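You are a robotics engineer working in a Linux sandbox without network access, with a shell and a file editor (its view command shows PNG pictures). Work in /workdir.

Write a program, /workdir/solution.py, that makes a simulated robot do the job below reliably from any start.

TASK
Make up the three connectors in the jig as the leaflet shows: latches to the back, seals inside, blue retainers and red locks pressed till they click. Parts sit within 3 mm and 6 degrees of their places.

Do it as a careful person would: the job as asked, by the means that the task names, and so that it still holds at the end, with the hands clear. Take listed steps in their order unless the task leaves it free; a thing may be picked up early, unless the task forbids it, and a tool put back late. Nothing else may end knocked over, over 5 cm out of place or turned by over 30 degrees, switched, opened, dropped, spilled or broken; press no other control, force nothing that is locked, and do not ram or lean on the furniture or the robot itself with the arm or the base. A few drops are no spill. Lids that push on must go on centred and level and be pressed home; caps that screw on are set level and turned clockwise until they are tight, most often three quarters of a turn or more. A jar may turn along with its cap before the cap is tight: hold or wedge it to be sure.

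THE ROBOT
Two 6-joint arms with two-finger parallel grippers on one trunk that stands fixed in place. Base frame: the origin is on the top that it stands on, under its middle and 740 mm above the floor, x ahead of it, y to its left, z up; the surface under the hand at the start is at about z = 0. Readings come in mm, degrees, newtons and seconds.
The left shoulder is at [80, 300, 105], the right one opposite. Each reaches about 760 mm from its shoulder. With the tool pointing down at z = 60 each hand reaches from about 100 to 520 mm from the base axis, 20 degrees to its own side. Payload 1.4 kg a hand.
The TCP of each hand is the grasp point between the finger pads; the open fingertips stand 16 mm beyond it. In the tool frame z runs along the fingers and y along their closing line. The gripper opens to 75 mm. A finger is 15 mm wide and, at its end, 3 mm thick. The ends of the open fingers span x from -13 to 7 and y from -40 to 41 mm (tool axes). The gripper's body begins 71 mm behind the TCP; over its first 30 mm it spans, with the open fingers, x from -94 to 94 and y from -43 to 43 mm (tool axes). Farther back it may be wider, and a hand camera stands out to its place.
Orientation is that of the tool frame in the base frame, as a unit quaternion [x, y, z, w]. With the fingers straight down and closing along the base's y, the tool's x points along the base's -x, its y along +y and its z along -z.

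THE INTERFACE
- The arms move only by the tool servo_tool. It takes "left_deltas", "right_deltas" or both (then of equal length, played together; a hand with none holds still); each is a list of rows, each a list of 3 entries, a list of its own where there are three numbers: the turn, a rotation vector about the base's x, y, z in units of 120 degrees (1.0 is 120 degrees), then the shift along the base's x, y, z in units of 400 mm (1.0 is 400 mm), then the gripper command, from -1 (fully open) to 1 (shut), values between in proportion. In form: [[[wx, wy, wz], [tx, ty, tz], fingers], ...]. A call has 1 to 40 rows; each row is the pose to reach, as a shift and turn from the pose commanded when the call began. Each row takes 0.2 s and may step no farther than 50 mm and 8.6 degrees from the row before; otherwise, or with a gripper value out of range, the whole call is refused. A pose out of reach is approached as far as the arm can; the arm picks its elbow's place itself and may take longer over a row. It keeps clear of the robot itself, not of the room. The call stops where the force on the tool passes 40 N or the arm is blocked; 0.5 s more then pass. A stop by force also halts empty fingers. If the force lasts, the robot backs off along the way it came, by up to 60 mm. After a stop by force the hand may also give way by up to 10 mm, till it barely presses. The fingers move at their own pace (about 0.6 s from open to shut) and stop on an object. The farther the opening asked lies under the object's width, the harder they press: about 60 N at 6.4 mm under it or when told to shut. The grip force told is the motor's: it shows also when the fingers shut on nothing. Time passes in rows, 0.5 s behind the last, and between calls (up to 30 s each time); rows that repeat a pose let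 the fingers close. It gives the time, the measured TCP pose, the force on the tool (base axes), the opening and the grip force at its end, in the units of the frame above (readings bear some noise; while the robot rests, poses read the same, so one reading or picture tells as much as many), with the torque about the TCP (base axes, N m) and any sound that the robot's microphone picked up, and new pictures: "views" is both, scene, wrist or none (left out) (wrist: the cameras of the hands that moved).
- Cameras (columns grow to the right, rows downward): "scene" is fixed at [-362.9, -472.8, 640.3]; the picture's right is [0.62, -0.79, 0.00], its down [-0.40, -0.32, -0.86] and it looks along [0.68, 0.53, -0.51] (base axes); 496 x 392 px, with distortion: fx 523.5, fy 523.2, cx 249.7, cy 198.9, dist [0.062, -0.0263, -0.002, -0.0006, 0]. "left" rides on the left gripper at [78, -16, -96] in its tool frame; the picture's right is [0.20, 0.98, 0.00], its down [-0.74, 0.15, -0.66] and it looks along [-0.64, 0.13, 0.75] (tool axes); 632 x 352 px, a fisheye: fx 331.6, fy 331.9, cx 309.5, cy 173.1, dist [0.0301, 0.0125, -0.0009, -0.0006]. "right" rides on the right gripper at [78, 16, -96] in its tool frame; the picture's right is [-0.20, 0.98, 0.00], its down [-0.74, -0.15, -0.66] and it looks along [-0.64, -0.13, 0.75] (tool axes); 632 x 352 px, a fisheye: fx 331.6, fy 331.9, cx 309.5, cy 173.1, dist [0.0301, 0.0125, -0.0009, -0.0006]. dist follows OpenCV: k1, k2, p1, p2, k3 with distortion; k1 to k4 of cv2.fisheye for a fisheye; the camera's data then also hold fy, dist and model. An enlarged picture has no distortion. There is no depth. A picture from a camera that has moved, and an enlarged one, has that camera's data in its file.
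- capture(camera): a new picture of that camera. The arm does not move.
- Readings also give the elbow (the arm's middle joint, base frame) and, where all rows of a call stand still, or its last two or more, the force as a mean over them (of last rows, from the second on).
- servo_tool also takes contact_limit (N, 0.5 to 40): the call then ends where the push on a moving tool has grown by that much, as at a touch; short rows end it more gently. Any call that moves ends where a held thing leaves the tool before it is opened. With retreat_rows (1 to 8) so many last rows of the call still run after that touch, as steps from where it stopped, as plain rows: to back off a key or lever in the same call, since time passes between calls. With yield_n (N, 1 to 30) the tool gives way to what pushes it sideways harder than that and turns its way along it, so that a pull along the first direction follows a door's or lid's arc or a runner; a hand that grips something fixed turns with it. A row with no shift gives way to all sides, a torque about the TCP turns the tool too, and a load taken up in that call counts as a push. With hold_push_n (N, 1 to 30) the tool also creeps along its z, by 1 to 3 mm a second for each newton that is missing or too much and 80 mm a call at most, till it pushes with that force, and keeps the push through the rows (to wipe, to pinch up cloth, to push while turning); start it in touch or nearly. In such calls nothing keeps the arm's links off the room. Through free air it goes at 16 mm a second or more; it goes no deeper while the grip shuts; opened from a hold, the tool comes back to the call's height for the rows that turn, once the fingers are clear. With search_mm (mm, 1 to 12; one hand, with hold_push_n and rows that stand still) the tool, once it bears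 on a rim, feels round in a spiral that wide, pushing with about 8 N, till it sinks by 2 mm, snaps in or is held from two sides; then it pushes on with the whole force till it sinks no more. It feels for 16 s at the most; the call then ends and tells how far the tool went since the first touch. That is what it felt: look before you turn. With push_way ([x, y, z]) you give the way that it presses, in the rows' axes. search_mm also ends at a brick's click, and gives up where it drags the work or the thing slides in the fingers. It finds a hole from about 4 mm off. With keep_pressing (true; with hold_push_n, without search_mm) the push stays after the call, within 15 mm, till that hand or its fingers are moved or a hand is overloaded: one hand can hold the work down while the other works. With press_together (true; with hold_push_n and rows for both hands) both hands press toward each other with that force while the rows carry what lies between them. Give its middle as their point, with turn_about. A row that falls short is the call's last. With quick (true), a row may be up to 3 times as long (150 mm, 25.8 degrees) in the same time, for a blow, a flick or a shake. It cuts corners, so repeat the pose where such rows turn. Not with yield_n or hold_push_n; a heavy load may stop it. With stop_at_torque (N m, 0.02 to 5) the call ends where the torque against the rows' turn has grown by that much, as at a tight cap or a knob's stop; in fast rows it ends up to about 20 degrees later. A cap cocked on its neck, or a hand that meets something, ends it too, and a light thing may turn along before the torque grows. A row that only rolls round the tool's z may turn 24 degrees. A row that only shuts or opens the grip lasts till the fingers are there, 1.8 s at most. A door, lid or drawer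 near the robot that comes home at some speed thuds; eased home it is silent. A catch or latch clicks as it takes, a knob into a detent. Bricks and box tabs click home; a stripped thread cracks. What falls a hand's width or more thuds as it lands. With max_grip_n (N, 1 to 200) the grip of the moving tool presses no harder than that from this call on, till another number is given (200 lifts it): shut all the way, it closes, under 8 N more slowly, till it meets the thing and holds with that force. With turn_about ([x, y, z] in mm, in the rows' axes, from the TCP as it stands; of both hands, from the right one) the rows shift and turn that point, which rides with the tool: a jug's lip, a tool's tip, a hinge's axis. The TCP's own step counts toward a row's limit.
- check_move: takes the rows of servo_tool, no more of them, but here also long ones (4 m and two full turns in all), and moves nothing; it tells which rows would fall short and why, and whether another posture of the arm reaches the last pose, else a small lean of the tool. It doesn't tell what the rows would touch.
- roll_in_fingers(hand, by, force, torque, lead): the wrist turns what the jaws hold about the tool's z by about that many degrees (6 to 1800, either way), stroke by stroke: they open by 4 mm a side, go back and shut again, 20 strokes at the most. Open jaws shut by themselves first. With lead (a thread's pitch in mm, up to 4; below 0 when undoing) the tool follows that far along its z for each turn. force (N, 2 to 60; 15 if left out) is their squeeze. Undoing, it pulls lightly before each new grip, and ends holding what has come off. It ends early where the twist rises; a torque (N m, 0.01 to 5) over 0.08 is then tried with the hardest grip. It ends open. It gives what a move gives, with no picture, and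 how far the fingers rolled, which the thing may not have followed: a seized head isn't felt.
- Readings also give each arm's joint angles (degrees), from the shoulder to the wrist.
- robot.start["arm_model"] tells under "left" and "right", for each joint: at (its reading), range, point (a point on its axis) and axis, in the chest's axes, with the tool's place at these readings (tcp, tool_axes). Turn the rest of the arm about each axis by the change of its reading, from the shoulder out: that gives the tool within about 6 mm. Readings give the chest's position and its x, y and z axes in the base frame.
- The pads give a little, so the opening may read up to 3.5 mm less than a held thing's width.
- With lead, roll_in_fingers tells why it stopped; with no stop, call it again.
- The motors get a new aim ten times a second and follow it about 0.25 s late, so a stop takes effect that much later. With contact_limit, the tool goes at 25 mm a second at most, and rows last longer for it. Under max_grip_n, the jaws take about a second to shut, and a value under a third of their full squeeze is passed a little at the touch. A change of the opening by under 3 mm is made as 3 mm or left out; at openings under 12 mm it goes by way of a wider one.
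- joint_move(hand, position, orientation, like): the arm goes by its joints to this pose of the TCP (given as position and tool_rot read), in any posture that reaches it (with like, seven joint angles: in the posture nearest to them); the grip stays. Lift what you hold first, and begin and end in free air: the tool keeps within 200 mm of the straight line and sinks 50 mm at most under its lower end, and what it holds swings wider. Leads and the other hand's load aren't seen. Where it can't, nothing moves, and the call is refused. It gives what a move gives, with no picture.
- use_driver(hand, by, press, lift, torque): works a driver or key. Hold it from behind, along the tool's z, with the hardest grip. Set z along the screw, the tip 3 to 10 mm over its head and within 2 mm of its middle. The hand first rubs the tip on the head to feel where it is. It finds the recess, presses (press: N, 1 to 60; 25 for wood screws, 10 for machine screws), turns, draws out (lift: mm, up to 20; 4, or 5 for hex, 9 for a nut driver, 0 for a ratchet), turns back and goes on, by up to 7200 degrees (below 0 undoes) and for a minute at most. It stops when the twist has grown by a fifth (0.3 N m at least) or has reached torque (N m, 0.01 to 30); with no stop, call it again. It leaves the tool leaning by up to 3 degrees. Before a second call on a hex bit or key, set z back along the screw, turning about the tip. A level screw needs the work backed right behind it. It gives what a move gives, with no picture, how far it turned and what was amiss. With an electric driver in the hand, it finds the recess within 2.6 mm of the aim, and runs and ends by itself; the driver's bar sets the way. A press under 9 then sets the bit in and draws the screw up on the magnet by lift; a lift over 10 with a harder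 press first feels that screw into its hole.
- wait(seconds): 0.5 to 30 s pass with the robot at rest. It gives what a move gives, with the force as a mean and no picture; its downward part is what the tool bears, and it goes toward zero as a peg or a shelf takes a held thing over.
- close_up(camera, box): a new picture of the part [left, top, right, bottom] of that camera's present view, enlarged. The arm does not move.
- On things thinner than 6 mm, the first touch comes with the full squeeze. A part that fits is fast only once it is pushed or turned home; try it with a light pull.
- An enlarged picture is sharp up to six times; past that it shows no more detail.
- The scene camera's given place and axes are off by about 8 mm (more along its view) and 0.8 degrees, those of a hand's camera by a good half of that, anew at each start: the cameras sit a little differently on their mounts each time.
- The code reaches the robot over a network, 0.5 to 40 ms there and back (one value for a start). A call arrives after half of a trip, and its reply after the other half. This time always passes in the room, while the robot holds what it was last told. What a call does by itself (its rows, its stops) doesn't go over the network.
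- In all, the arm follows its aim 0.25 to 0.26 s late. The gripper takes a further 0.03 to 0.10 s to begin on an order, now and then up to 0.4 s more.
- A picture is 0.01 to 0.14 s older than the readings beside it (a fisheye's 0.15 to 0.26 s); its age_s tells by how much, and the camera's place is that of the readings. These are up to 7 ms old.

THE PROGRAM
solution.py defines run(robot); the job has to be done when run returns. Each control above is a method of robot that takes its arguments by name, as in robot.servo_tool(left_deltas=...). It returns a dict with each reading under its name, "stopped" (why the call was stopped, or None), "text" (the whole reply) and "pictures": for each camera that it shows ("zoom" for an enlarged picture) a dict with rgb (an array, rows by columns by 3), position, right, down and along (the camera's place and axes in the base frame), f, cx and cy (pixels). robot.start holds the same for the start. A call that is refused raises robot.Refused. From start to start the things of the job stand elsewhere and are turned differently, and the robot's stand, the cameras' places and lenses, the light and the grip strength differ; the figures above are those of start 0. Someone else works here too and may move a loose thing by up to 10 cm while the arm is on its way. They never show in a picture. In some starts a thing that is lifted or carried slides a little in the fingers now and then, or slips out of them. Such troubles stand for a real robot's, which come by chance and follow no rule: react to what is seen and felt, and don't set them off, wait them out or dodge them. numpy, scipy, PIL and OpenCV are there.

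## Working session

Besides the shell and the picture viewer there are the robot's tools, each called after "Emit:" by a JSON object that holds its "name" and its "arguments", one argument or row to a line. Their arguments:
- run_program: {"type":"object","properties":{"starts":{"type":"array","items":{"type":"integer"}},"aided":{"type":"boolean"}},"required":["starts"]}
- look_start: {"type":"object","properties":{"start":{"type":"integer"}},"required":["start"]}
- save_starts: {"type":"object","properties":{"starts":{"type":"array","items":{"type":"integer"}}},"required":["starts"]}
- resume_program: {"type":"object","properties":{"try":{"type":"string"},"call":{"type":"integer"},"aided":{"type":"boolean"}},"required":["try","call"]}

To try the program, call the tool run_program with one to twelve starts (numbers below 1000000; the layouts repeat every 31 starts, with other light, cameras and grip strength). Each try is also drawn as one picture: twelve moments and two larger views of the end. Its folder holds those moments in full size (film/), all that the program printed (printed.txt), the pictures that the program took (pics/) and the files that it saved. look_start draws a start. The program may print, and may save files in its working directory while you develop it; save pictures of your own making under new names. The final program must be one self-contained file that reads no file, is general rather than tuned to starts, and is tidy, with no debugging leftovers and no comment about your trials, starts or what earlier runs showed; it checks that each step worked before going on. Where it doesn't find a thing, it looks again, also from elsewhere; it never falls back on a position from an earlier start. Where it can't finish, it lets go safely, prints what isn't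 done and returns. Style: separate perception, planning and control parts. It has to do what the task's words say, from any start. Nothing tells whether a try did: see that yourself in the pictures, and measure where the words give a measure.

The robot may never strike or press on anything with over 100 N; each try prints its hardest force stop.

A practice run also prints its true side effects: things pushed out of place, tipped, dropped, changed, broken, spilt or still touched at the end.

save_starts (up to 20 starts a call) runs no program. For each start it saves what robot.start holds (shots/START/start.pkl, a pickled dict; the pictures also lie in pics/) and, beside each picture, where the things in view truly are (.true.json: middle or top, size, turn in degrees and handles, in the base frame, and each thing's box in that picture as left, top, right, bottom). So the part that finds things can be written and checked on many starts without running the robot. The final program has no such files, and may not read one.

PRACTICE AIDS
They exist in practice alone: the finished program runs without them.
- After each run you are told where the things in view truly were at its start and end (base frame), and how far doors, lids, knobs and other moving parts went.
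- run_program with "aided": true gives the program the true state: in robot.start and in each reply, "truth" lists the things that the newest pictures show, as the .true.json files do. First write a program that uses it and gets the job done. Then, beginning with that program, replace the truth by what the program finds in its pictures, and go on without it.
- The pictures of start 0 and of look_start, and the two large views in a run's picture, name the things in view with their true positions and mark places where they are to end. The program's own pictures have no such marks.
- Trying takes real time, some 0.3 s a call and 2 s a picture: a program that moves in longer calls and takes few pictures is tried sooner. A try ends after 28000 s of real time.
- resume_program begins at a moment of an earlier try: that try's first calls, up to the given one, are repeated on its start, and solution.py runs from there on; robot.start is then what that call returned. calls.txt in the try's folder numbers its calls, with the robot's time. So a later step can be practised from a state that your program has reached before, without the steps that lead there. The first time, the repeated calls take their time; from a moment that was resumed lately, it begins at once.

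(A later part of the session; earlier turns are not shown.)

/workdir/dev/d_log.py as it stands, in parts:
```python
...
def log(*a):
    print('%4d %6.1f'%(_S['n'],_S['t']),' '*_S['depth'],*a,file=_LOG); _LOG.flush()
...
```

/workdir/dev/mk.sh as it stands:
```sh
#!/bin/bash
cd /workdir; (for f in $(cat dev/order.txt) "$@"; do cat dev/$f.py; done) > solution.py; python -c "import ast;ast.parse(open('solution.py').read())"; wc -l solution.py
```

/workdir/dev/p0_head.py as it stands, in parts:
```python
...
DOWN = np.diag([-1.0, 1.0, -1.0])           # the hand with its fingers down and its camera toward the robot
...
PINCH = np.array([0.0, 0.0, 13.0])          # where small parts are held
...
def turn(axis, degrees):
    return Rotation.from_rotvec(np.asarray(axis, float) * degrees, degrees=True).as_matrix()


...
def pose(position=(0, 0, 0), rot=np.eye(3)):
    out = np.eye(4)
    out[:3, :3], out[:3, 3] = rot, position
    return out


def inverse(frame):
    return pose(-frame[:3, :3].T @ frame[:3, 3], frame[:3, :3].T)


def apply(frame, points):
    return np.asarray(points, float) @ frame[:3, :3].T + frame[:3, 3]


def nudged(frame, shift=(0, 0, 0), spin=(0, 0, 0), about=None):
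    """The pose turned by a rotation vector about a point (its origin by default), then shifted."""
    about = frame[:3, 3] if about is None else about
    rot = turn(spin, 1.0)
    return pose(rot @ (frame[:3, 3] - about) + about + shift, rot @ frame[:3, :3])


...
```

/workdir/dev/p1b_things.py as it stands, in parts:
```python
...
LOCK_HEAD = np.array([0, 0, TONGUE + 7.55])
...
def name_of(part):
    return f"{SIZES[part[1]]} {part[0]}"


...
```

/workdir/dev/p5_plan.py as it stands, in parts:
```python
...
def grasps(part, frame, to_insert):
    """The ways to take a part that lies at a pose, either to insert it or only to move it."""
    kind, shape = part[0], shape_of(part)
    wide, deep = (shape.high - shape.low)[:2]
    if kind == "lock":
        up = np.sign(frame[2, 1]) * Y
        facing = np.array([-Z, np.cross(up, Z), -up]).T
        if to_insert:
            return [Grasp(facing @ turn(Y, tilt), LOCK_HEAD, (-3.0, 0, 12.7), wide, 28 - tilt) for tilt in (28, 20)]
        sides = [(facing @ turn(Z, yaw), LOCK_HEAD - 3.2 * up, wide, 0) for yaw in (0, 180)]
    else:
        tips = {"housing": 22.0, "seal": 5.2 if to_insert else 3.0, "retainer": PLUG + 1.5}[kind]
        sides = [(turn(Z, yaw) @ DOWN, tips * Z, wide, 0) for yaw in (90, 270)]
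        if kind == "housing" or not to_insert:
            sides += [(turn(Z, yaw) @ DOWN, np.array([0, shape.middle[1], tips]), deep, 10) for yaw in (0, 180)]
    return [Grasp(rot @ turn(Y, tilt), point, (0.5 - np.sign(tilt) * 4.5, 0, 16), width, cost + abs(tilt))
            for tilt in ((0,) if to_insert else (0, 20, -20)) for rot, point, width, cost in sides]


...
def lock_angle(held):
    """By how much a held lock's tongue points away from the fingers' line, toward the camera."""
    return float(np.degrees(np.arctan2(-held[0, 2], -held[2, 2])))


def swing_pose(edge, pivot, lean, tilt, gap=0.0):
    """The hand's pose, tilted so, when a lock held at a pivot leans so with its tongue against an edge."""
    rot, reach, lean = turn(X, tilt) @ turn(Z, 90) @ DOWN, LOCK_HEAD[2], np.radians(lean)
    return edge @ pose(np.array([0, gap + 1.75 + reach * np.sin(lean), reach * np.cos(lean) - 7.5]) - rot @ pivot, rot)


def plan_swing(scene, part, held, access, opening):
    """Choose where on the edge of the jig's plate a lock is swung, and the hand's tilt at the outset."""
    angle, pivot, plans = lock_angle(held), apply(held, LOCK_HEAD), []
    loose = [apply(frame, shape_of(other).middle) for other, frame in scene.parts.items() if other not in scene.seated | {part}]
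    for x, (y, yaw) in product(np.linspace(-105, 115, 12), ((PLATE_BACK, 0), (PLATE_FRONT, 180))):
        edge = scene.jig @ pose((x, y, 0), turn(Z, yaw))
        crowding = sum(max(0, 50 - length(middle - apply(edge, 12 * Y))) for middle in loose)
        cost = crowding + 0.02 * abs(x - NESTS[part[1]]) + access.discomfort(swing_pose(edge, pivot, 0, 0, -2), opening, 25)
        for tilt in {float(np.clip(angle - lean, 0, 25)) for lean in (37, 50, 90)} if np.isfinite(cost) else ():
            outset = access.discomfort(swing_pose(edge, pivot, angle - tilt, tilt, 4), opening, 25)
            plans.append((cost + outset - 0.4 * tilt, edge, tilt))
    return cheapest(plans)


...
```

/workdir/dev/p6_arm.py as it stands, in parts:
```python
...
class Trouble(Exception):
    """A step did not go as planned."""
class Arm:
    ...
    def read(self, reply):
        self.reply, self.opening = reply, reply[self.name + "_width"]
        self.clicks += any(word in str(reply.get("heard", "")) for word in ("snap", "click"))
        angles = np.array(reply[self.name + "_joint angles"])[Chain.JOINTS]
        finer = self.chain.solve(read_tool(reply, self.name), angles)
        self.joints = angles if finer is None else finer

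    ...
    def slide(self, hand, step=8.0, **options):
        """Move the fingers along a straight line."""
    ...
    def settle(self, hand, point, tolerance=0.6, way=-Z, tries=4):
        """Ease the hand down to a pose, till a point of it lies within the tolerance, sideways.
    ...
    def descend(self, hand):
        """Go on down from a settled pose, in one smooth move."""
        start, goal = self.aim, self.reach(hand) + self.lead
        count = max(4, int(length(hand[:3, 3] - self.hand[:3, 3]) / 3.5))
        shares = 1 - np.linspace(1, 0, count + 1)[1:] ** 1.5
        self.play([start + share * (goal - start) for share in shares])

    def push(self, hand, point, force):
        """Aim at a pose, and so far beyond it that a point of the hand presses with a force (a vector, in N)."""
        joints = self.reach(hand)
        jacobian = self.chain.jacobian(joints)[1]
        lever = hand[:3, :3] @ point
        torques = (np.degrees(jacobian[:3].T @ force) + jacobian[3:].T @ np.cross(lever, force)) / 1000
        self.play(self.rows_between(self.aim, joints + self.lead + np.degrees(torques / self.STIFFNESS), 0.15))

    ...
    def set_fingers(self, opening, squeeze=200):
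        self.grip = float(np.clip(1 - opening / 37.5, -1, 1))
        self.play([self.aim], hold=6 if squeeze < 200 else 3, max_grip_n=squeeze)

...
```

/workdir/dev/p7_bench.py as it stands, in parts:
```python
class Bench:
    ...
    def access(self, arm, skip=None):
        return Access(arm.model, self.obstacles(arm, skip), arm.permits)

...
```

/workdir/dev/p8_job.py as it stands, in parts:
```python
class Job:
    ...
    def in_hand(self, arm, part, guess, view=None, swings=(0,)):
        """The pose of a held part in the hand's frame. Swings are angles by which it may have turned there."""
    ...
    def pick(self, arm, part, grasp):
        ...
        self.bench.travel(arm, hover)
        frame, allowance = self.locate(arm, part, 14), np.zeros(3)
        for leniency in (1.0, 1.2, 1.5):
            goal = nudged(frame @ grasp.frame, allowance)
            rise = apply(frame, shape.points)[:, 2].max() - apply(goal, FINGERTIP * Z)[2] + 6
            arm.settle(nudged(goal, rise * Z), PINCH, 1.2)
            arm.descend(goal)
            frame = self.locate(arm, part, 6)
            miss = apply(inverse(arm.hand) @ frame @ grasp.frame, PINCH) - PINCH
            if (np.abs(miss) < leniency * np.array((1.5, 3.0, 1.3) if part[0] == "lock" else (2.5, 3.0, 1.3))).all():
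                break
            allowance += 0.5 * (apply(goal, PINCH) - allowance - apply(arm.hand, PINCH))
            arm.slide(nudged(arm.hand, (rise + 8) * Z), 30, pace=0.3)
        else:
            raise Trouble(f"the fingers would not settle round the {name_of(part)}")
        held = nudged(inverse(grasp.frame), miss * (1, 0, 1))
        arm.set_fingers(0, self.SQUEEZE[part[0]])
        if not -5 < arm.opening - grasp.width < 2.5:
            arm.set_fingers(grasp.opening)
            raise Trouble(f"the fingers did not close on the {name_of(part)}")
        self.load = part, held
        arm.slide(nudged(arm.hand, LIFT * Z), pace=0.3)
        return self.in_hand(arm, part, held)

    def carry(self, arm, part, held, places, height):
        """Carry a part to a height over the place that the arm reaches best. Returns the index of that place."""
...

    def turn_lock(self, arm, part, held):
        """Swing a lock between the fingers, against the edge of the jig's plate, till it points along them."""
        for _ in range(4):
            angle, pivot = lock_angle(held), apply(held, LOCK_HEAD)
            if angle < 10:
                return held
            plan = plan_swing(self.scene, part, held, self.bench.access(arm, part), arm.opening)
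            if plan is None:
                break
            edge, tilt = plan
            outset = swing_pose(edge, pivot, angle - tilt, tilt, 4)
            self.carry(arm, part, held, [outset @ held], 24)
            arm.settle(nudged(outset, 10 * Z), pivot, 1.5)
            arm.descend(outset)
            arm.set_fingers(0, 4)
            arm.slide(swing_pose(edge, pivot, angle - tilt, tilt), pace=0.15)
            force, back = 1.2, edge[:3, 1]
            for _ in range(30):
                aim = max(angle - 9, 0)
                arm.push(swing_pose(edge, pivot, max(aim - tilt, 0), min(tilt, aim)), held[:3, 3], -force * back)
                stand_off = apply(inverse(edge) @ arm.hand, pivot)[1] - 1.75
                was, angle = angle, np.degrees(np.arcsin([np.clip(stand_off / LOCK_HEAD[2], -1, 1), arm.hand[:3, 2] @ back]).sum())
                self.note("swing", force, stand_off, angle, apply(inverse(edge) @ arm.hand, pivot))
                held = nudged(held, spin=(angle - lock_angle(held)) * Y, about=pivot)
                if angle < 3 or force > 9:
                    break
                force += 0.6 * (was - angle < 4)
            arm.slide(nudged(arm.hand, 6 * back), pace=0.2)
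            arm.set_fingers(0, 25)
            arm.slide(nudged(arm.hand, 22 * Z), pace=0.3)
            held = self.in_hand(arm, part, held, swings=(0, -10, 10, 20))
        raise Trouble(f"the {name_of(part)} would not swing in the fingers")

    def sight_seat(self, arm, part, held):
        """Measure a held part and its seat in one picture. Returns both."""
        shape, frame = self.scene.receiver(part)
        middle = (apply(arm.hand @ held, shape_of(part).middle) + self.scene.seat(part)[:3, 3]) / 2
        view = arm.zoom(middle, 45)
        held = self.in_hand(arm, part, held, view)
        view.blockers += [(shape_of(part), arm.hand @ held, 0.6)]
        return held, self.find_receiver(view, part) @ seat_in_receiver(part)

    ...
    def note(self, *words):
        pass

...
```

```bash
cd /workdir; grep -v "= push\|  ! " runs/018_start1/log.txt | sed -n 1,22p | cut -c1-190; grep "< locate" runs/015_start*/log.txt | cut -c1-150
```

```text
 376    0.0  STATE 376
 376    0.0  > install (lock, 2)
 376    0.0   > fetch (lock, 2) Counter
 376    0.0    > survey ((lock, 2))
 376    0.0    # plan left 0 None
 376    0.0    > pick left (lock, 2)
 377  538.5       = set_fingers F [0.39, -0.04, -2.31] w 32.0 0.1
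 381  546.0       ov1 track lock0 Fit(-0.08/53 <[207.8  95.7   4.7] yaw-45.4 z[-0.71 -0.7  -0.01]>)
 381  546.0       ov2 track lock1 Fit(0.14/45 <[207.   96.4   4.3] yaw-45.3 z[-0.71 -0.7  -0.01]>)
 381  546.0       ov3 track lock2 Fit(0.92/38 <[206.3  97.3   4.9] yaw-45.4 z[-0.71 -0.7  -0.01]>)
 381  546.0     < locate <[206.3  97.3   4.9] yaw-45.4 z[-0.71 -0.7  -0.01]> ([200.0, 90.0, 5.0], -45.0, 90) hand z [ 0.34  0.33 -0.88]
 382  548.6       = settle [ 0.33  0.66 -0.27] [ 0.08 -0.01  0.15] F [0.1, 0.3, 0.9] w 32.0 0.2
 383  550.2       = descend [-0.13 -0.55  2.55] [-0.1  -0.09 -0.01] F [0.0, -1.0, 4.3] w 32.0 0.0
 384  550.2       ov4 track lock0 Fit(-0.21/72 <[207.5  94.9   3.7] yaw-45.2 z[-0.71 -0.7  -0.01]>)
 384  550.2       ov5 track lock1 Fit(-0.06/63 <[206.7  95.6   3.4] yaw-45.2 z[-0.71 -0.7  -0.01]>)
 384  550.2       ov6 track lock2 Fit(0.94/46 <[206.1  97.    5.5] yaw-45.4 z[-0.71 -0.7  -0.01]>)
 384  550.2     < locate <[206.1  97.    5.5] yaw-45.4 z[-0.71 -0.7  -0.01]> ([200.0, 90.0, 5.0], -45.0, 90) hand z [ 0.35  0.33 -0.88]
 385  551.9       = slide [ 0.63  0.44 -1.36] [ 0.28 -0.03  0.06] F [0.7, -0.6, -2.9] w 32.0 0.0
 386  554.2       = settle [0.53 0.31 0.34] [-0.29  0.27  0.1 ] F [1.5, 0.6, 1.5] w 32.0 0.0
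 387  555.7       = descend [ 0.17 -0.21  3.25] [-0.3   0.24  0.25] F [-0.2, -0.8, 4.3] w 32.0 0.1
 388  555.7       ov7 track lock0 Fit(-0.10/72 <[208.   96.    6.3] yaw-45.5 z[-0.71 -0.7  -0.01]>)
 388  555.7       ov8 track lock1 Fit(0.14/64 <[207.2  96.8   6.3] yaw-45.5 z[-0.71 -0.7  -0.  ]>)
runs/015_start0/log.txt: 161  156.1    < locate <[273.8 545.9   0.4] yaw39.7 z[ 0.02 -0.01  1.  ]>
runs/015_start0/log.txt: 164  160.6    < locate <[274.2 546.2  -0.1] yaw39.7 z[ 0.02 -0.02  1.  ]>
runs/015_start0/log.txt: 168  166.6    < locate <[274.1 546.1   0. ] yaw39.7 z[ 0.02 -0.01  1.  ]>
runs/015_start0/log.txt: 189  199.7    < locate <[171.5 230.4   0.6] yaw139.8 z[ 0.02 -0.    1.  ]>
runs/015_start0/log.txt: 193  206.4    < locate <[172.4 229.9   0.9] yaw140.0 z[0.01 0.   1.  ]>
runs/015_start0/log.txt: 197  212.3    < locate <[172.3 230.    0.8] yaw140.0 z[0.01 0.   1.  ]>
runs/015_start0/log.txt: 223  255.2    < locate <[205.7 116.7   0.4] yaw-84.6 z[0.   0.01 1.  ]>
runs/015_start0/log.txt: 227  261.9    < locate <[206.3 117.   -0.1] yaw-84.6 z[0. 0. 1.]>
runs/015_start0/log.txt: 231  267.8    < locate <[206.2 116.7   0.2] yaw-84.7 z[0. 0. 1.]>
runs/015_start0/log.txt: 235  273.6    < locate <[206.1 117.    0.2] yaw-84.6 z[0. 0. 1.]>
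runs/015_start0/log.txt: 263  314.7    < locate <[249.3 337.6  -0.9] yaw104.5 z[ 0.01 -0.    1.  ]>
runs/015_start0/log.txt: 266  318.6    < locate <[249.2 337.   -0.8] yaw104.2 z[ 0.01 -0.    1.  ]>
runs/015_start0/log.txt: 272  328.4    < locate <[249.4 336.9  -0.9] yaw104.2 z[ 0.01 -0.    1.  ]>
runs/015_start0/log.txt: 316  405.1    < locate <[ 241.3 -159.6    2.5] yaw163.8 z[0.01 0.02 1.  ]>
runs/015_start0/log.txt: 320  411.5    < locate <[ 241.4 -159.1    2.4] yaw163.4 z[0.01 0.01 1.  ]>
runs/015_start0/log.txt: 325  419.2    < locate <[ 241.4 -159.     2.4] yaw163.4 z[0.01 0.01 1.  ]>
runs/015_start0/log.txt: 330  427.1    < locate <[ 241.2 -159.3    2.4] yaw163.5 z[0.02 0.01 1.  ]>
runs/015_start0/log.txt: 335  432.4    < locate <[ 241.8 -159.3    2.7] yaw163.8 z[0.01 0.02 1.  ]>
runs/015_start0/log.txt: 341  443.9    < locate <[ 241.5 -158.9    2.5] yaw163.5 z[0.01 0.01 1.  ]>
runs/015_start1/log.txt: 125  134.9    < locate <[275.5 483.8   0.5] yaw116.9 z[ 0.02 -0.02  1.  ]>
runs/015_start1/log.txt: 128  139.4    < locate <[276.5 482.6   0.4] yaw116.6 z[ 0.02 -0.02  1.  ]>
runs/015_start1/log.txt: 132  145.4    < locate <[276.8 483.1   0.4] yaw116.7 z[ 0.02 -0.02  1.  ]>
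runs/015_start1/log.txt: 136  151.5    < locate <[276.6 482.8   0.5] yaw116.7 z[ 0.02 -0.02  1.  ]>
runs/015_start1/log.txt: 141  156.4    < locate <[275.9 483.4   1.1] yaw116.9 z[ 0.02 -0.02  1.  ]>
runs/015_start1/log.txt: 144  160.8    < locate <[276.3 482.7  -0.1] yaw116.6 z[ 0.02 -0.02  1.  ]>
runs/015_start1/log.txt: 148  166.9    < locate <[276.5 482.8   0.6] yaw116.7 z[ 0.02 -0.02  1.  ]>
runs/015_start1/log.txt: 176  207.9    < locate <[ 80.2 173.8   3.4] yaw-144.1 z[ 0.02 -0.01  1.  ]>
runs/015_start1/log.txt: 179  212.2    < locate <[ 81.5 173.7   2.8] yaw-144.0 z[ 0.02 -0.    1.  ]>
runs/015_start1/log.txt: 193  235.5    < locate <[354.5 306.7  -0.4] yaw0.2 z[ 0.01 -0.01  1.  ]>
runs/015_start1/log.txt: 196  239.9    < locate <[354.2 306.6  -0.8] yaw0.3 z[ 0.01 -0.    1.  ]>
runs/015_start1/log.txt: 200  245.8    < locate <[354.5 306.6  -0.9] yaw0.3 z[ 0.01 -0.    1.  ]>
runs/015_start1/log.txt: 220  275.9    < locate <[361.9 237.3  -0.9] yaw-11.0 z[ 0.01 -0.01  1.  ]>
runs/015_start1/log.txt: 224  282.7    < locate <[361.4 235.1  -1. ] yaw-11.4 z[ 0.01 -0.    1.  ]>
runs/015_start1/log.txt: 246  316.8    < locate <[336.8 173.   -0.9] yaw153.8 z[0.01 0.   1.  ]>
runs/015_start1/log.txt: 249  320.9    < locate <[337.1 172.5  -1.2] yaw153.8 z[0.01 0.   1.  ]>
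runs/015_start1/log.txt: 262  342.4    < locate <[354.  316.5  -0.9] yaw90.3 z[ 0.01 -0.    1.  ]>
runs/015_start1/log.txt: 267  351.3    < locate <[354.3 315.   -1.7] yaw90.1 z[ 0.01 -0.01  1.  ]>
runs/015_start1/log.txt: 311  428.9    < locate <[386.9 173.9  -0.8] yaw88.3 z[ 0.01 -0.    1.  ]>
runs/015_start1/log.txt: 315  435.3    < locate <[386.8 171.    0.3] yaw88.1 z[0.   0.01 1.  ]>
runs/015_start1/log.txt: 320  443.2    < locate <[386.7 171.1   0.2] yaw88.1 z[0.   0.01 1.  ]>
runs/015_start1/log.txt: 333  465.7    < locate <[354.7 316.   -0.7] yaw-0.6 z[ 0.01 -0.01  1.  ]>
runs/015_start1/log.txt: 337  472.3    < locate <[354.4 315.4  -0.6] yaw-0.6 z[ 0.01 -0.04  1.  ]>
runs/015_start1/log.txt: 381  546.3    < locate <[206.4  97.4   5. ] yaw-45.4 z[-0.71 -0.7  -0.01]>
runs/015_start1/log.txt: 384  550.1    < locate <[206.4  97.5   6.3] yaw-45.4 z[-0.71 -0.7  -0.  ]>
runs/015_start1/log.txt: 388  555.2    < locate <[206.1  97.2   6.4] yaw-45.6 z[-0.71 -0.7   0.  ]>
```

```bash
cd /workdir; python - <<'E'
p='dev/p5_plan.py'; s=open(p).read()
a=s.index('def swing_pose'); b=s.index('def plan_swing')
s=s[:a]+'''def swung(held, angle):
    """A lock's pose in the hand once it is swung to an angle. Its head creeps between the pads meanwhile."""
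    change = angle - lock_angle(held)
    return nudged(held, 0.07 * change * X, change * Y, apply(held, LOCK_HEAD))


def swing_pose(edge, held, tilt, gap=0.0):
    """The hand's pose, tilted so, that has a held lock's tongue at an edge, whose y points away from the plate."""
    rot = turn(X, tilt) @ turn(Z, 90) @ DOWN
    return edge @ pose(np.array([0, gap + 1.75, -7.5]) - rot @ held[:3, 3], rot)


'''+s[b:]
s=s.replace("angle, pivot, plans = lock_angle(held), apply(held, LOCK_HEAD), []","angle, plans = lock_angle(held), []")
s=s.replace("swing_pose(edge, pivot, 0, 0, -2)","swing_pose(edge, swung(held, 0), 0, -2)").replace("swing_pose(edge, pivot, angle - tilt, tilt, 4)","swing_pose(edge, held, tilt, 4)")
s=s.replace("(-3.0, 0, 12.7)","(-1.5, 0, 13.2)")
open(p,'w').write(s)
p='dev/p8_job.py'; s=open(p).read()
a=s.index('    def turn_lock'); b=s.index('    def sight_seat')
s=s[:a]+'''    def turn_lock(self, arm, part, held):
        """Swing a lock between the fingers, against the edge of the jig's plate, till it points along them."""
        for _ in range(4):
            angle = lock_angle(held)
            if angle < 10:
                return held
            plan = plan_swing(self.scene, part, held, self.bench.access(arm, part), arm.opening)
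            if plan is None:
                break
            edge, tilt = plan
            outset = swing_pose(edge, held, tilt, 4)
            self.carry(arm, part, held, [outset @ held], 24)
            arm.settle(nudged(outset, 10 * Z), held[:3, 3], 1.5)
            arm.descend(outset)
            arm.set_fingers(0, 4)
            arm.slide(swing_pose(edge, held, tilt), pace=0.15)
            force, back = 1.8, edge[:3, 1]
            while angle > 3 and force < 9:
                aim = max(angle - 8, 0)
                arm.push(swing_pose(edge, swung(held, aim), min(tilt, aim)), held[:3, 3], -force * back)
                hand, was = inverse(edge) @ arm.hand, angle
                angle = min(range(-20, int(was) + 1), key=lambda guess: abs((hand @ swung(held, guess))[1, 3] - 1.75))
                self.note("swing", force, angle, (hand @ swung(held, angle))[:3, 3])
                force += 0.5 * (was - angle < 4)
            arm.slide(nudged(arm.hand, 6 * back), pace=0.2)
            arm.set_fingers(0, 25)
            arm.slide(nudged(arm.hand, 22 * Z), pace=0.3)
            held = self.in_hand(arm, part, swung(held, max(angle, 0)), swings=(0, -10, 10, 20))
        raise Trouble(f"the {name_of(part)} would not swing in the fingers")

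'''+s[b:]
s=s.replace('''            miss = apply(inverse(arm.hand) @ frame @ grasp.frame, PINCH) - PINCH
            if (np.abs(miss) < leniency * np.array((1.5, 3.0, 1.3) if part[0] == "lock" else (2.5, 3.0, 1.3))).all():
                break
''','''            miss, closing = apply(arm.hand, PINCH) - apply(frame @ grasp.frame, PINCH), goal[:3, 1]
            limits = (1.5, 3.0, 3.5) if part[0] == "lock" else (2.5, 3.0, 1.6)
            if (np.abs([np.cross(closing, Z), closing, Z] @ miss) < leniency * np.array(limits)).all():
                break
''').replace('''            miss, closing =''','''            miss, closing =''').replace("np.abs([np.cross(closing, Z), closing, Z] @ miss)","np.abs(np.array([np.cross(closing, Z), closing, Z]) @ miss)")
s=s.replace("held = nudged(inverse(grasp.frame), miss * (1, 0, 1))","held = nudged(inverse(grasp.frame), -(miss @ goal[:3, :3]) * (1, 0, 1))")
open(p,'w').write(s)
E
cat > dev/rep.py <<'E'
import sys,glob,re
for d in sorted(glob.glob('/workdir/runs/%s_start*'%sys.argv[1]),key=lambda d:int(d.split('start')[1])):
    try: L=open(d+'/log.txt').read().split('\n')
    except Exception: print(d,'no log'); continue
    done=sum('> install' in l for l in L)
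    end=[l for l in L if 'END real' in l]
    print('==',d.split('/')[-1],'installs',done,end[0].strip() if end else 'RUNNING '+L[-2][:12], 'EXC' if any('Traceback' in l for l in L) else '')
    cur=''
    for l in L:
        if '> install' in l: cur=l.split('install')[1]
        if 'TROUBLE' in l or 'REFUSED' in l or (l.startswith(('Trouble','Type','Value','Key','Index','Attr','Name','solution')) ): print('   ',cur,re.sub(' +',' ',l)[:170])
E
dev/mk.sh d_log
```

```text
1836 solution.py
```

Emit:
{"name": "run_program", "arguments": {
  "starts": [0,1,2,3,4,6,7,9],
  "aided": true
}}

```text
start 0: the program ran to its end; ended at 1020 s after 964 calls; force stops 0; side effects: none; picture: runs/019_start0/film.png
truly, at the start (base frame, mm): small connector housing middle [207.0, 123.0, 18.0], turned -84.0 degrees; small wire seal middle [302.0, 362.0, 5.0], turned -124.0 degrees; medium connector housing middle [162.0, 229.0, 18.0], turned 140.0 degrees; medium wire seal middle [266.0, -21.0, 5.0], turned -155.0 degrees; large connector housing middle [202.0, 495.0, 18.0], turned 40.0 degrees; large wire seal middle [243.0, 340.0, 5.0], turned 104.0 degrees; small retainer middle [117.0, -21.0, 7.0], turned -87.0 degrees; small latch lock middle [365.0, 207.0, 5.0], turned -3.0 degrees; medium retainer middle [339.0, -54.0, 7.0], turned -47.0 degrees; medium latch lock middle [281.0, -77.0, 5.0], turned -16.0 degrees; large retainer middle [236.0, -153.0, 7.0], turned -16.0 degrees; large latch lock middle [362.0, -151.0, 5.0], turned 119.0 degrees; brake hub middle [308.0, -375.0, 9.0], turned -180.0 degrees; leaflet middle [567.0, 173.0, 133.0], turned -91.0 degrees; yellow wire reel middle [315.0, -458.0, 23.0], turned 180.0 degrees; blue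 wire reel middle [226.0, -375.0, 23.0], turned -180.0 degrees
truly, at the end (base frame, mm): small connector housing middle [282.0, 230.0, 31.0], turned -90.0 degrees; small wire seal middle [302.0, 362.0, 5.0], turned -124.0 degrees; medium connector housing middle [282.0, 155.0, 31.0], turned -90.0 degrees; medium wire seal middle [266.0, -21.0, 5.0], turned -155.0 degrees; large connector housing middle [282.0, 70.0, 31.0], turned -90.0 degrees; small retainer middle [117.0, -21.0, 7.0], turned -87.0 degrees; small latch lock middle [365.0, 207.0, 5.0], turned -3.0 degrees; medium retainer middle [339.0, -54.0, 7.0], turned -47.0 degrees; medium latch lock middle [281.0, -77.0, 5.0], turned -16.0 degrees; large retainer middle [275.0, 70.0, 50.0], turned -89.0 degrees; large latch lock middle [362.0, -151.0, 5.0], turned 119.0 degrees; leaflet middle [567.0, 173.0, 133.0], turned -91.0 degrees

                            ~~~~~~~~^^^^^^^^^^^
  File "solution.py", line 1785, in g
    try: r=f(self,*a,**k)
           ~^^^^^^^^^^^^^
  File "solution.py", line 1725, in install
    raise Trouble(f"the {name_of(part)} could not be fitted")
<run_path>.Trouble: the large lock could not be fitted

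start 1: the program did not end by itself; ended at 68 s after 48 calls; force stops 0; side effects: none; picture: runs/019_start1/film.png
truly, at the start (base frame, mm): small connector housing middle [365.0, 245.0, 18.0], turned -11.0 degrees; small wire seal middle [391.0, 88.0, 5.0], turned 55.0 degrees; medium connector housing middle [89.0, 168.0, 18.0], turned -143.0 degrees; medium wire seal middle [297.0, 398.0, 5.0], turned -178.0 degrees; large connector housing middle [272.0, 480.0, 18.0], turned 117.0 degrees; large wire seal middle [339.0, 175.0, 5.0], turned -25.0 degrees; small retainer middle [182.0, 183.0, 7.0], turned -37.0 degrees; small latch lock middle [185.0, -24.0, 5.0], turned 30.0 degrees; medium retainer middle [145.0, 45.0, 7.0], turned 82.0 degrees; medium latch lock middle [291.0, -25.0, 5.0], turned -36.0 degrees; large retainer middle [389.0, 176.0, 7.0], turned 89.0 degrees; large latch lock middle [200.0, 90.0, 5.0], turned -45.0 degrees; brake hub middle [308.0, -375.0, 9.0], turned -180.0 degrees; yellow wire reel middle [315.0, -458.0, 23.0], turned 180.0 degrees; blue wire reel middle [226.0, -375.0, 23.0], turned -180.0 degrees; leaflet middle [526.0, 87.0, 133.0], turned -92.0 degrees
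truly, at the end (base frame, mm): small connector housing middle [365.0, 245.0, 18.0], turned -11.0 degrees; small wire seal middle [391.0, 88.0, 5.0], turned 55.0 degrees; medium connector housing middle [89.0, 168.0, 18.0], turned -143.0 degrees; medium wire seal middle [297.0, 398.0, 5.0], turned -178.0 degrees; large connector housing middle [272.0, 480.0, 18.0], turned 117.0 degrees; large wire seal middle [339.0, 175.0, 5.0], turned -25.0 degrees; small retainer middle [182.0, 183.0, 7.0], turned -37.0 degrees; small latch lock middle [185.0, -24.0, 5.0], turned 30.0 degrees; medium retainer middle [145.0, 45.0, 7.0], turned 82.0 degrees; medium latch lock middle [291.0, -25.0, 5.0], turned -36.0 degrees; large retainer middle [389.0, 176.0, 7.0], turned 89.0 degrees; large latch lock middle [200.0, 90.0, 5.0], turned -45.0 degrees; blue wire reel middle [226.0, -375.0, 23.0], turned -180.0 degrees; white wire reel middle [226.0, -464.0, 23.0], turned -180.0 degrees; brake hub middle [308.0, -375.0, 9.0], turned -180.0 degrees; yellow wire reel middle [315.0, -458.0, 23.0], turned 180.0 degrees

start 2: the program ran to its end; ended at 605 s after 521 calls; force stops 0; side effects: none; picture: runs/019_start2/film.png
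truly, at the start (base frame, mm): small connector housing middle [361.0, 437.0, 18.0], turned 110.0 degrees; small wire seal middle [369.0, 212.0, 5.0], turned -150.0 degrees; medium connector housing middle [211.0, 171.0, 18.0], turned 168.0 degrees; medium wire seal middle [255.0, 446.0, 5.0], turned 109.0 degrees; large connector housing middle [206.0, 238.0, 18.0], turned 56.0 degrees; large wire seal middle [175.0, 458.0, 5.0], turned -21.0 degrees; small retainer middle [361.0, -137.0, 7.0], turned 40.0 degrees; small latch lock middle [351.0, 89.0, 9.0], turned -140.0 degrees; medium retainer middle [209.0, -154.0, 7.0], turned 48.0 degrees; medium latch lock middle [210.0, 36.0, 5.0], turned -2.0 degrees; large retainer middle [151.0, 21.0, 7.0], turned 4.0 degrees; large latch lock middle [34.0, 182.0, 5.0], turned -87.0 degrees; brake hub middle [308.0, -375.0, 9.0], turned -180.0 degrees; leaflet middle [555.0, 187.0, 133.0], turned -104.0 degrees; yellow wire reel middle [315.0, -458.0, 23.0], turned 180.0 degrees; blue wire reel middle [226.0, -375.0, 23.0], turned -180.0 degrees
truly, at the end (base frame, mm): small connector housing middle [282.0, 230.0, 31.0], turned -90.0 degrees; small wire seal middle [369.0, 212.0, 5.0], turned -150.0 degrees; medium connector housing middle [282.0, 155.0, 31.0], turned -90.0 degrees; large connector housing middle [282.0, 70.0, 31.0], turned -90.0 degrees; small retainer middle [361.0, -137.0, 7.0], turned 40.0 degrees; small latch lock middle [351.0, 89.0, 9.0], turned -140.0 degrees; medium retainer middle [209.0, -154.0, 7.0], turned 48.0 degrees; medium latch lock middle [210.0, 36.0, 5.0], turned -2.0 degrees; large retainer middle [275.0, 70.0, 50.0], turned 90.0 degrees; large latch lock middle [34.0,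 182.0, 5.0], turned -87.0 degrees; blue wire reel middle [226.0, -375.0, 23.0], turned -180.0 degrees; white wire reel middle [226.0, -464.0, 23.0], turned -180.0 degrees; brake hub middle [308.0, -375.0, 9.0], turned -180.0 degrees; yellow wire reel middle [315.0, -458.0, 23.0], turned 180.0 degrees; brake hub middle [371.0, -512.0, 9.0], turned -180.0 degrees; leaflet middle [555.0, 187.0, 133.0], turned -104.0 degrees

                            ~~~~~~~~^^^^^^^^^^^
  File "solution.py", line 1785, in g
    try: r=f(self,*a,**k)
           ~^^^^^^^^^^^^^
  File "solution.py", line 1725, in install
    raise Trouble(f"the {name_of(part)} could not be fitted")
<run_path>.Trouble: the large lock could not be fitted

start 3: the program ran to its end; ended at 1060 s after 1029 calls; force stops 0; side effects: none; picture: runs/019_start3/film.png
truly, at the start (base frame, mm): small connector housing middle [374.0, 267.0, 18.0], turned -121.0 degrees; small wire seal middle [325.0, 387.0, 5.0], turned -168.0 degrees; medium connector housing middle [194.0, 140.0, 15.0], turned 117.0 degrees; medium wire seal middle [157.0, 226.0, 5.0], turned 62.0 degrees; large connector housing middle [374.0, 200.0, 18.0], turned 68.0 degrees; large wire seal middle [391.0, 335.0, 5.0], turned -120.0 degrees; small retainer middle [213.0, -90.0, 7.0], turned -98.0 degrees; small latch lock middle [294.0, 299.0, 7.0], turned -5.0 degrees; medium retainer middle [123.0, 101.0, 7.0], turned 54.0 degrees; medium latch lock middle [171.0, 39.0, 5.0], turned -58.0 degrees; large retainer middle [271.0, -127.0, 7.0], turned -8.0 degrees; large latch lock middle [495.0, -116.0, 5.0], turned -131.0 degrees; brake hub middle [308.0, -375.0, 9.0], turned -180.0 degrees; yellow wire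 reel middle [315.0, -458.0, 23.0], turned 180.0 degrees; blue wire reel middle [226.0, -375.0, 23.0], turned -180.0 degrees; leaflet middle [575.0, 143.0, 133.0], turned -86.0 degrees
truly, at the end (base frame, mm): small connector housing middle [282.0, 230.0, 31.0], turned -90.0 degrees; small wire seal middle [325.0, 387.0, 5.0], turned -168.0 degrees; medium connector housing middle [282.0, 155.0, 31.0], turned -90.0 degrees; medium wire seal middle [157.0, 226.0, 5.0], turned 62.0 degrees; large connector housing middle [282.0, 70.0, 31.0], turned -90.0 degrees; small retainer middle [213.0, -90.0, 7.0], turned -98.0 degrees; small latch lock middle [294.0, 299.0, 7.0], turned -5.0 degrees; medium retainer middle [123.0, 101.0, 7.0], turned 54.0 degrees; medium latch lock middle [171.0, 39.0, 5.0], turned -58.0 degrees; large retainer middle [275.0, 70.0, 50.0], turned 91.0 degrees; large latch lock middle [495.0, -116.0, 5.0], turned -131.0 degrees; leaflet middle [575.0, 143.0, 133.0], turned -86.0 degrees

                            ~~~~~~~~^^^^^^^^^^^
  File "solution.py", line 1785, in g
    try: r=f(self,*a,**k)
           ~^^^^^^^^^^^^^
  File "solution.py", line 1725, in install
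    raise Trouble(f"the {name_of(part)} could not be fitted")
<run_path>.Trouble: the large lock could not be fitted

start 4: the program ran to its end; ended at 522 s after 375 calls; force stops 0; side effects: large lock is still touched; picture: runs/019_start4/film.png
truly, at the start (base frame, mm): small connector housing middle [121.0, 96.0, 18.0], turned 8.0 degrees; small wire seal middle [350.0, 243.0, 5.0], turned -49.0 degrees; medium connector housing middle [338.0, 325.0, 18.0], turned 69.0 degrees; medium wire seal middle [306.0, 431.0, 5.0], turned -24.0 degrees; large connector housing middle [183.0, 421.0, 18.0], turned 15.0 degrees; large wire seal middle [345.0, 170.0, 5.0], turned -33.0 degrees; small retainer middle [299.0, -56.0, 7.0], turned 0.0 degrees; small latch lock middle [205.0, 131.0, 5.0], turned -178.0 degrees; medium retainer middle [247.0, -197.0, 7.0], turned 28.0 degrees; medium latch lock middle [230.0, 292.0, 5.0], turned -58.0 degrees; large retainer middle [221.0, -45.0, 7.0], turned -31.0 degrees; large latch lock middle [379.0, -17.0, 5.0], turned 91.0 degrees; brake hub middle [308.0, -375.0, 9.0], turned -180.0 degrees; yellow wire reel middle [315.0, -458.0, 23.0], turned 180.0 degrees; blue wire reel middle [226.0, -375.0, 23.0], turned -180.0 degrees; leaflet middle [576.0, 158.0, 133.0], turned -78.0 degrees
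truly, at the end (base frame, mm): small wire seal middle [350.0, 243.0, 5.0], turned -49.0 degrees; medium connector housing middle [282.0, 155.0, 31.0], turned -90.0 degrees; medium wire seal middle [306.0, 431.0, 5.0], turned -24.0 degrees; large connector housing middle [282.0, 70.0, 31.0], turned -90.0 degrees; large wire seal middle [274.0, 70.0, 38.0], turned -90.0 degrees; small retainer middle [299.0, -56.0, 7.0], turned 0.0 degrees; medium retainer middle [247.0, -197.0, 7.0], turned 28.0 degrees; medium latch lock middle [230.0, 292.0, 5.0], turned -58.0 degrees; large latch lock middle [170.0, 17.0, 52.0], turned 120.0 degrees; blue wire reel middle [226.0, -375.0, 23.0], turned -180.0 degrees; white wire reel middle [226.0, -464.0, 23.0], turned -180.0 degrees; brake hub middle [308.0, -375.0, 9.0], turned -180.0 degrees; yellow wire reel middle [315.0, -458.0, 23.0], turned 180.0 degrees; brake hub middle [371.0, -512.0, 9.0], turned -180.0 degrees; brake hub middle [371.0, -585.0, 9.0], turned -180.0 degrees; wire guide middle [368.0, -658.0, 30.0], turned -90.0 degrees
, line 1530, in set_down
    held = self.in_hand(arm, part, held)
  File "solution.py", line 1781, in g
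    r=f(self,*a,**k)
  File "solution.py", line 1475, in in_hand
    raise Trouble(f"the {name_of(part)} is not seen in the fingers")
<run_path>.Trouble: the large lock is not seen in the fingers

start 6: the program ran to its end; ended at 577 s after 417 calls; force stops 0; side effects: none; picture: runs/019_start6/film.png
truly, at the start (base frame, mm): small connector housing middle [70.0, 144.0, 18.0], turned 177.0 degrees; small wire seal middle [209.0, 429.0, 5.0], turned -132.0 degrees; medium connector housing middle [416.0, 243.0, 18.0], turned 32.0 degrees; medium wire seal middle [452.0, 312.0, 5.0], turned -18.0 degrees; large connector housing middle [375.0, 135.0, 18.0], turned -8.0 degrees; large wire seal middle [464.0, 179.0, 5.0], turned -34.0 degrees; small latch lock middle [168.0, 166.0, 5.0], turned 39.0 degrees; medium retainer middle [-11.0, 109.0, 7.0], turned 48.0 degrees; medium latch lock middle [98.0, -5.0, 5.0], turned 35.0 degrees; large retainer middle [120.0, -98.0, 7.0], turned 146.0 degrees; large latch lock middle [344.0, 311.0, 5.0], turned 87.0 degrees; leaflet middle [453.0, -70.0, 133.0], turned -140.0 degrees
truly, at the end (base frame, mm): small connector housing middle [291.0, 175.0, 31.0], turned -135.0 degrees; small wire seal middle [286.0, 180.0, 38.0], turned -134.0 degrees; medium connector housing middle [238.0, 122.0, 31.0], turned -135.0 degrees; medium wire seal middle [233.0, 128.0, 38.0], turned 44.0 degrees; large connector housing middle [178.0, 62.0, 31.0], turned -135.0 degrees; large wire seal middle [174.0, 67.0, 38.0], turned 45.0 degrees; small retainer middle [193.0, -110.0, 7.0], turned 131.0 degrees; small latch lock middle [168.0, 166.0, 5.0], turned 39.0 degrees; medium retainer middle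 [-11.0, 109.0, 7.0], turned 48.0 degrees; medium latch lock middle [98.0, -5.0, 5.0], turned 35.0 degrees; large retainer middle [173.0, 67.0, 50.0], turned -134.0 degrees; large latch lock middle [186.0, 55.0, 50.0], turned 46.0 degrees; leaflet middle [453.0, -70.0, 133.0], turned -140.0 degrees; leaflet middle [-147.0, -631.0, 133.0], turned -135.0 degrees
                        ~~~~~~~~^^^^^^^^^^^
  File "solution.py", line 1785, in g
    try: r=f(self,*a,**k)
           ~^^^^^^^^^^^^^
  File "solution.py", line 1725, in install
    raise Trouble(f"the {name_of(part)} could not be fitted")
<run_path>.Trouble: the medium retainer could not be fitted

start 7: the program ran to its end; ended at 569 s after 481 calls; force stops 0; side effects: none; picture: runs/019_start7/film.png
truly, at the start (base frame, mm): small connector housing middle [290.0, 586.0, 18.0], turned 135.0 degrees; small wire seal middle [195.0, 293.0, 5.0], turned -45.0 degrees; medium connector housing middle [221.0, 587.0, 18.0], turned 174.0 degrees; medium wire seal middle [288.0, 669.0, 5.0], turned -28.0 degrees; large connector housing middle [303.0, 513.0, 18.0], turned -156.0 degrees; large wire seal middle [128.0, 580.0, 5.0], turned -7.0 degrees; small retainer middle [255.0, 139.0, 7.0], turned 115.0 degrees; small latch lock middle [308.0, 132.0, 5.0], turned -144.0 degrees; medium latch lock middle [210.0, 342.0, 5.0], turned -157.0 degrees; large retainer middle [307.0, -1.0, 7.0], turned -154.0 degrees; leaflet middle [492.0, 306.0, 133.0], turned -95.0 degrees; brake hub middle [371.0, -312.0, 9.0], turned -180.0 degrees; yellow wire reel middle [315.0, -258.0, 23.0], turned 180.0 degrees; brake hub middle [371.0, -385.0, 9.0], turned -180.0 degrees; brake hub middle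 [308.0, -175.0, 9.0], turned -180.0 degrees; wire guide middle [368.0, -458.0, 30.0], turned -90.0 degrees
truly, at the end (base frame, mm): small connector housing middle [282.0, 430.0, 31.0], turned -91.0 degrees; small wire seal middle [195.0, 293.0, 5.0], turned -45.0 degrees; large connector housing middle [282.0, 270.0, 31.0], turned -90.0 degrees; small retainer middle [255.0, 139.0, 7.0], turned 115.0 degrees; small latch lock middle [308.0, 132.0, 5.0], turned -144.0 degrees; medium latch lock middle [210.0, 342.0, 5.0], turned -157.0 degrees; large retainer middle [275.0, 270.0, 50.0], turned -90.0 degrees; large latch lock middle [293.0, 270.0, 50.0], turned 90.0 degrees; white wire reel middle [226.0, -264.0, 23.0], turned -180.0 degrees; yellow wire reel middle [315.0, -258.0, 23.0], turned 180.0 degrees; wire guide middle [368.0, -458.0, 30.0], turned -90.0 degrees; brake hub middle [371.0, -385.0, 9.0], turned -180.0 degrees; wire guide middle [368.0, -510.0, 30.0], turned -90.0 degrees; brake hub middle [371.0, -312.0, 9.0], turned -180.0 degrees; blue wire reel middle [226.0, -175.0, 23.0], turned -180.0 degrees; wire guide middle [368.0, -562.0, 30.0], turned -90.0 degrees

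                            ~~~~~~~~^^^^^^^^^^^
  File "solution.py", line 1785, in g
    try: r=f(self,*a,**k)
           ~^^^^^^^^^^^^^
  File "solution.py", line 1725, in install
    raise Trouble(f"the {name_of(part)} could not be fitted")
<run_path>.Trouble: the small seal could not be fitted

start 9: the program ran to its end; ended at 279 s after 196 calls; force stops 0; side effects: large seal is still touched; picture: runs/019_start9/film.png
truly, at the start (base frame, mm): small connector housing middle [367.0, 532.0, 18.0], turned -63.0 degrees; small wire seal middle [205.0, 217.0, 5.0], turned -177.0 degrees; medium connector housing middle [272.0, 400.0, 18.0], turned 22.0 degrees; medium wire seal middle [415.0, 376.0, 5.0], turned -98.0 degrees; large connector housing middle [373.0, 301.0, 18.0], turned 169.0 degrees; large wire seal middle [155.0, 258.0, 5.0], turned 84.0 degrees; small retainer middle [386.0, 81.0, 7.0], turned 0.0 degrees; small latch lock middle [318.0, 276.0, 5.0], turned -1.0 degrees; medium retainer middle [203.0, -71.0, 7.0], turned -19.0 degrees; medium latch lock middle [361.0, 361.0, 5.0], turned 11.0 degrees; large retainer middle [323.0, -74.0, 7.0], turned 113.0 degrees; large latch lock middle [212.0, 73.0, 5.0], turned -16.0 degrees; brake hub middle [308.0, -325.0, 9.0], turned -180.0 degrees; yellow wire reel middle [315.0, -408.0, 23.0], turned 180.0 degrees; blue wire reel middle [226.0, -325.0, 23.0], turned -180.0 degrees; brake hub middle [371.0, -462.0, 9.0], turned -180.0 degrees
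truly, at the end (base frame, mm): small connector housing middle [282.0, 280.0, 31.0], turned -90.0 degrees; small wire seal middle [205.0, 217.0, 5.0], turned -177.0 degrees; medium connector housing middle [282.0, 205.0, 31.0], turned -90.0 degrees; medium wire seal middle [415.0, 376.0, 5.0], turned -98.0 degrees; large connector housing middle [282.0, 120.0, 31.0], turned -90.0 degrees; large wire seal middle [174.0, 156.0, 30.0], turned -1.0 degrees; small retainer middle [386.0, 81.0, 7.0], turned 0.0 degrees; small latch lock middle [318.0, 276.0, 5.0], turned -1.0 degrees; medium retainer middle [203.0, -71.0, 7.0], turned -19.0 degrees; medium latch lock middle [361.0, 361.0, 5.0], turned 11.0 degrees; large retainer middle [323.0, -74.0, 7.0], turned 113.0 degrees; large latch lock middle [212.0, 73.0, 5.0], turned -16.0 degrees; white wire reel middle [226.0, -414.0, 23.0], turned -180.0 degrees; blue wire reel middle [226.0, -325.0, 23.0], turned -180.0 degrees; yellow wire reel middle [315.0, -408.0, 23.0], turned 180.0 degrees; brake hub middle [308.0, -325.0, 9.0], turned -180.0 degrees
lution.py", line 1182, in follow
    self.play(aims[1:], **options)
    ~~~~~~~~~^^^^^^^^^^^^^^^^^^^^^
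  File "solution.py", line 1173, in play
    raise Trouble(f"the {self.name} arm was stopped: {self.reply['stopped'] or 'out of reach'}")
<run_path>.Trouble: the left arm was stopped: out of reach
```

```bash
cd /workdir; python dev/rep.py 019 | cut -c1-150; tail -5 runs/019_start1/log.txt | cut -c1-200; cat runs/019_start1/printed.txt | tail -5; tail -3 runs/019_start1/calls.txt | cut -c1-200
```

```text
== 019_start0 installs 6 964 1019.6  END real 1293 cpu 161 pics 280 EXC
     (lock, 2)  402 514.9 # TROUBLE the right arm could not be calibrated
     (lock, 2)  403 516.9 # TROUBLE there is no way to fetch the large lock
     (lock, 2)  589 675.4 # TROUBLE the right arm could not be calibrated
     (lock, 2)  590 677.8 # TROUBLE there is no way to fetch the large lock
     (lock, 2)  774 843.3 # TROUBLE the right arm could not be calibrated
     (lock, 2)  775 845.5 # TROUBLE there is no way to fetch the large lock
     (lock, 2)  962 1016.4 # TROUBLE the right arm could not be calibrated
     (lock, 2)  963 1018.1 # TROUBLE there is no way to fetch the large lock
== 019_start1 installs 0 RUNNING   43   55.5  
== 019_start2 installs 6 521  604.9  END real 917 cpu 151 pics 140 EXC
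     (lock, 2)  468 570.1 # TROUBLE no free way for the left arm
     (lock, 2)  472 574.5 # TROUBLE no free way for the left arm
     (lock, 2)  479 578.8 # TROUBLE no free way for the left arm
     (lock, 2)  486 583.2 # TROUBLE no free way for the left arm
     (lock, 2)  493 587.8 # TROUBLE no free way for the left arm
     (lock, 2)  503 592.9 # TROUBLE no free way for the left arm
     (lock, 2)  510 597.4 # TROUBLE no free way for the left arm
     (lock, 2)  520 602.2 # TROUBLE no free way for the left arm
== 019_start3 installs 6 1029 1060.0  END real 1286 cpu 197 pics 284 EXC
     (retainer, 2)  307 396.7 # TROUBLE the large retainer is no longer where it was
     (lock, 2)  447 568.0 # TROUBLE the right arm could not be calibrated
     (lock, 2)  448 569.6 # TROUBLE there is no way to fetch the large lock
     (lock, 2)  638 725.0 # TROUBLE the right arm could not be calibrated
     (lock, 2)  639 727.0 # TROUBLE there is no way to fetch the large lock
     (lock, 2)  834 893.3 # TROUBLE the right arm could not be calibrated
     (lock, 2)  835 895.7 # TROUBLE there is no way to fetch the large lock
     (lock, 2) 1027 1057.0 # TROUBLE the right arm could not be calibrated
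     (lock, 2) 1028 1058.5 # TROUBLE there is no way to fetch the large lock
== 019_start4 installs 6 375  521.6  END real 771 cpu 97 pics 108 EXC
     (housing, 2)  162 186.7 # TROUBLE the large housing is no longer where it was
     (lock, 2)  371 514.8 # TROUBLE the large lock can't be brought there as it is held
== 019_start6 installs 9 417  576.7  END real 811 cpu 101 pics 105 EXC
     (housing, 0)  164 219.4 # TROUBLE no free way for the left arm
     (retainer, 1)  394 539.3 # TROUBLE no free way for the left arm
     (retainer, 1)  398 545.9 # TROUBLE no free way for the left arm
     (retainer, 1)  401 550.7 # TROUBLE no free way for the left arm
     (retainer, 1)  404 555.5 # TROUBLE no free way for the left arm
     (retainer, 1)  407 560.1 # TROUBLE no free way for the left arm
     (retainer, 1)  410 564.8 # TROUBLE no free way for the left arm
     (retainer, 1)  413 569.5 # TROUBLE no free way for the left arm
     (retainer, 1)  416 573.9 # TROUBLE no free way for the left arm
== 019_start7 installs 8 481  568.9  END real 823 cpu 92 pics 143 EXC
     (seal, 0)  402 522.2 # TROUBLE there is no way to fetch the small seal
     (seal, 0)  414 531.5 # TROUBLE there is no way to fetch the small seal
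     (seal, 0)  425 537.5 # TROUBLE there is no way to fetch the small seal
     (seal, 0)  436 543.5 # TROUBLE there is no way to fetch the small seal
     (seal, 0)  447 549.4 # TROUBLE there is no way to fetch the small seal
     (seal, 0)  458 555.2 # TROUBLE there is no way to fetch the small seal
     (seal, 0)  469 561.2 # TROUBLE there is no way to fetch the small seal
     (seal, 0)  480 567.2 # TROUBLE there is no way to fetch the small seal
== 019_start9 installs 4 196  279.2  END real 537 cpu 65 pics 64 EXC
     (seal, 2)  190 273.2 # TROUBLE the left arm was stopped: out of reach
  22   24.9   > calibrate left
  28   36.2      ov1 track jig Fit(0.99/186 <[276.6 157.6   9.7] yaw-89.7 z[-0.02 -0.01  1.  ]>)
  33   41.8      ov2 track jig Fit(0.95/191 <[273.2 154.6  14.4] yaw-89.2 z[-0.02  0.01  1.  ]>)
  39   49.5      ov3 track jig Fit(0.94/189 <[275.1 152.8  13.9] yaw-90.0 z[-0.  0.  1.]>)
  43   55.5      ov4 track jig Fit(0.98/192 <[270.  153.2  11.6] yaw-91.0 z[ 0.01 -0.    1.  ]>)
46 61.2 s servo_tool
47 62.5 s servo_tool
48 67.8 s close_up
```

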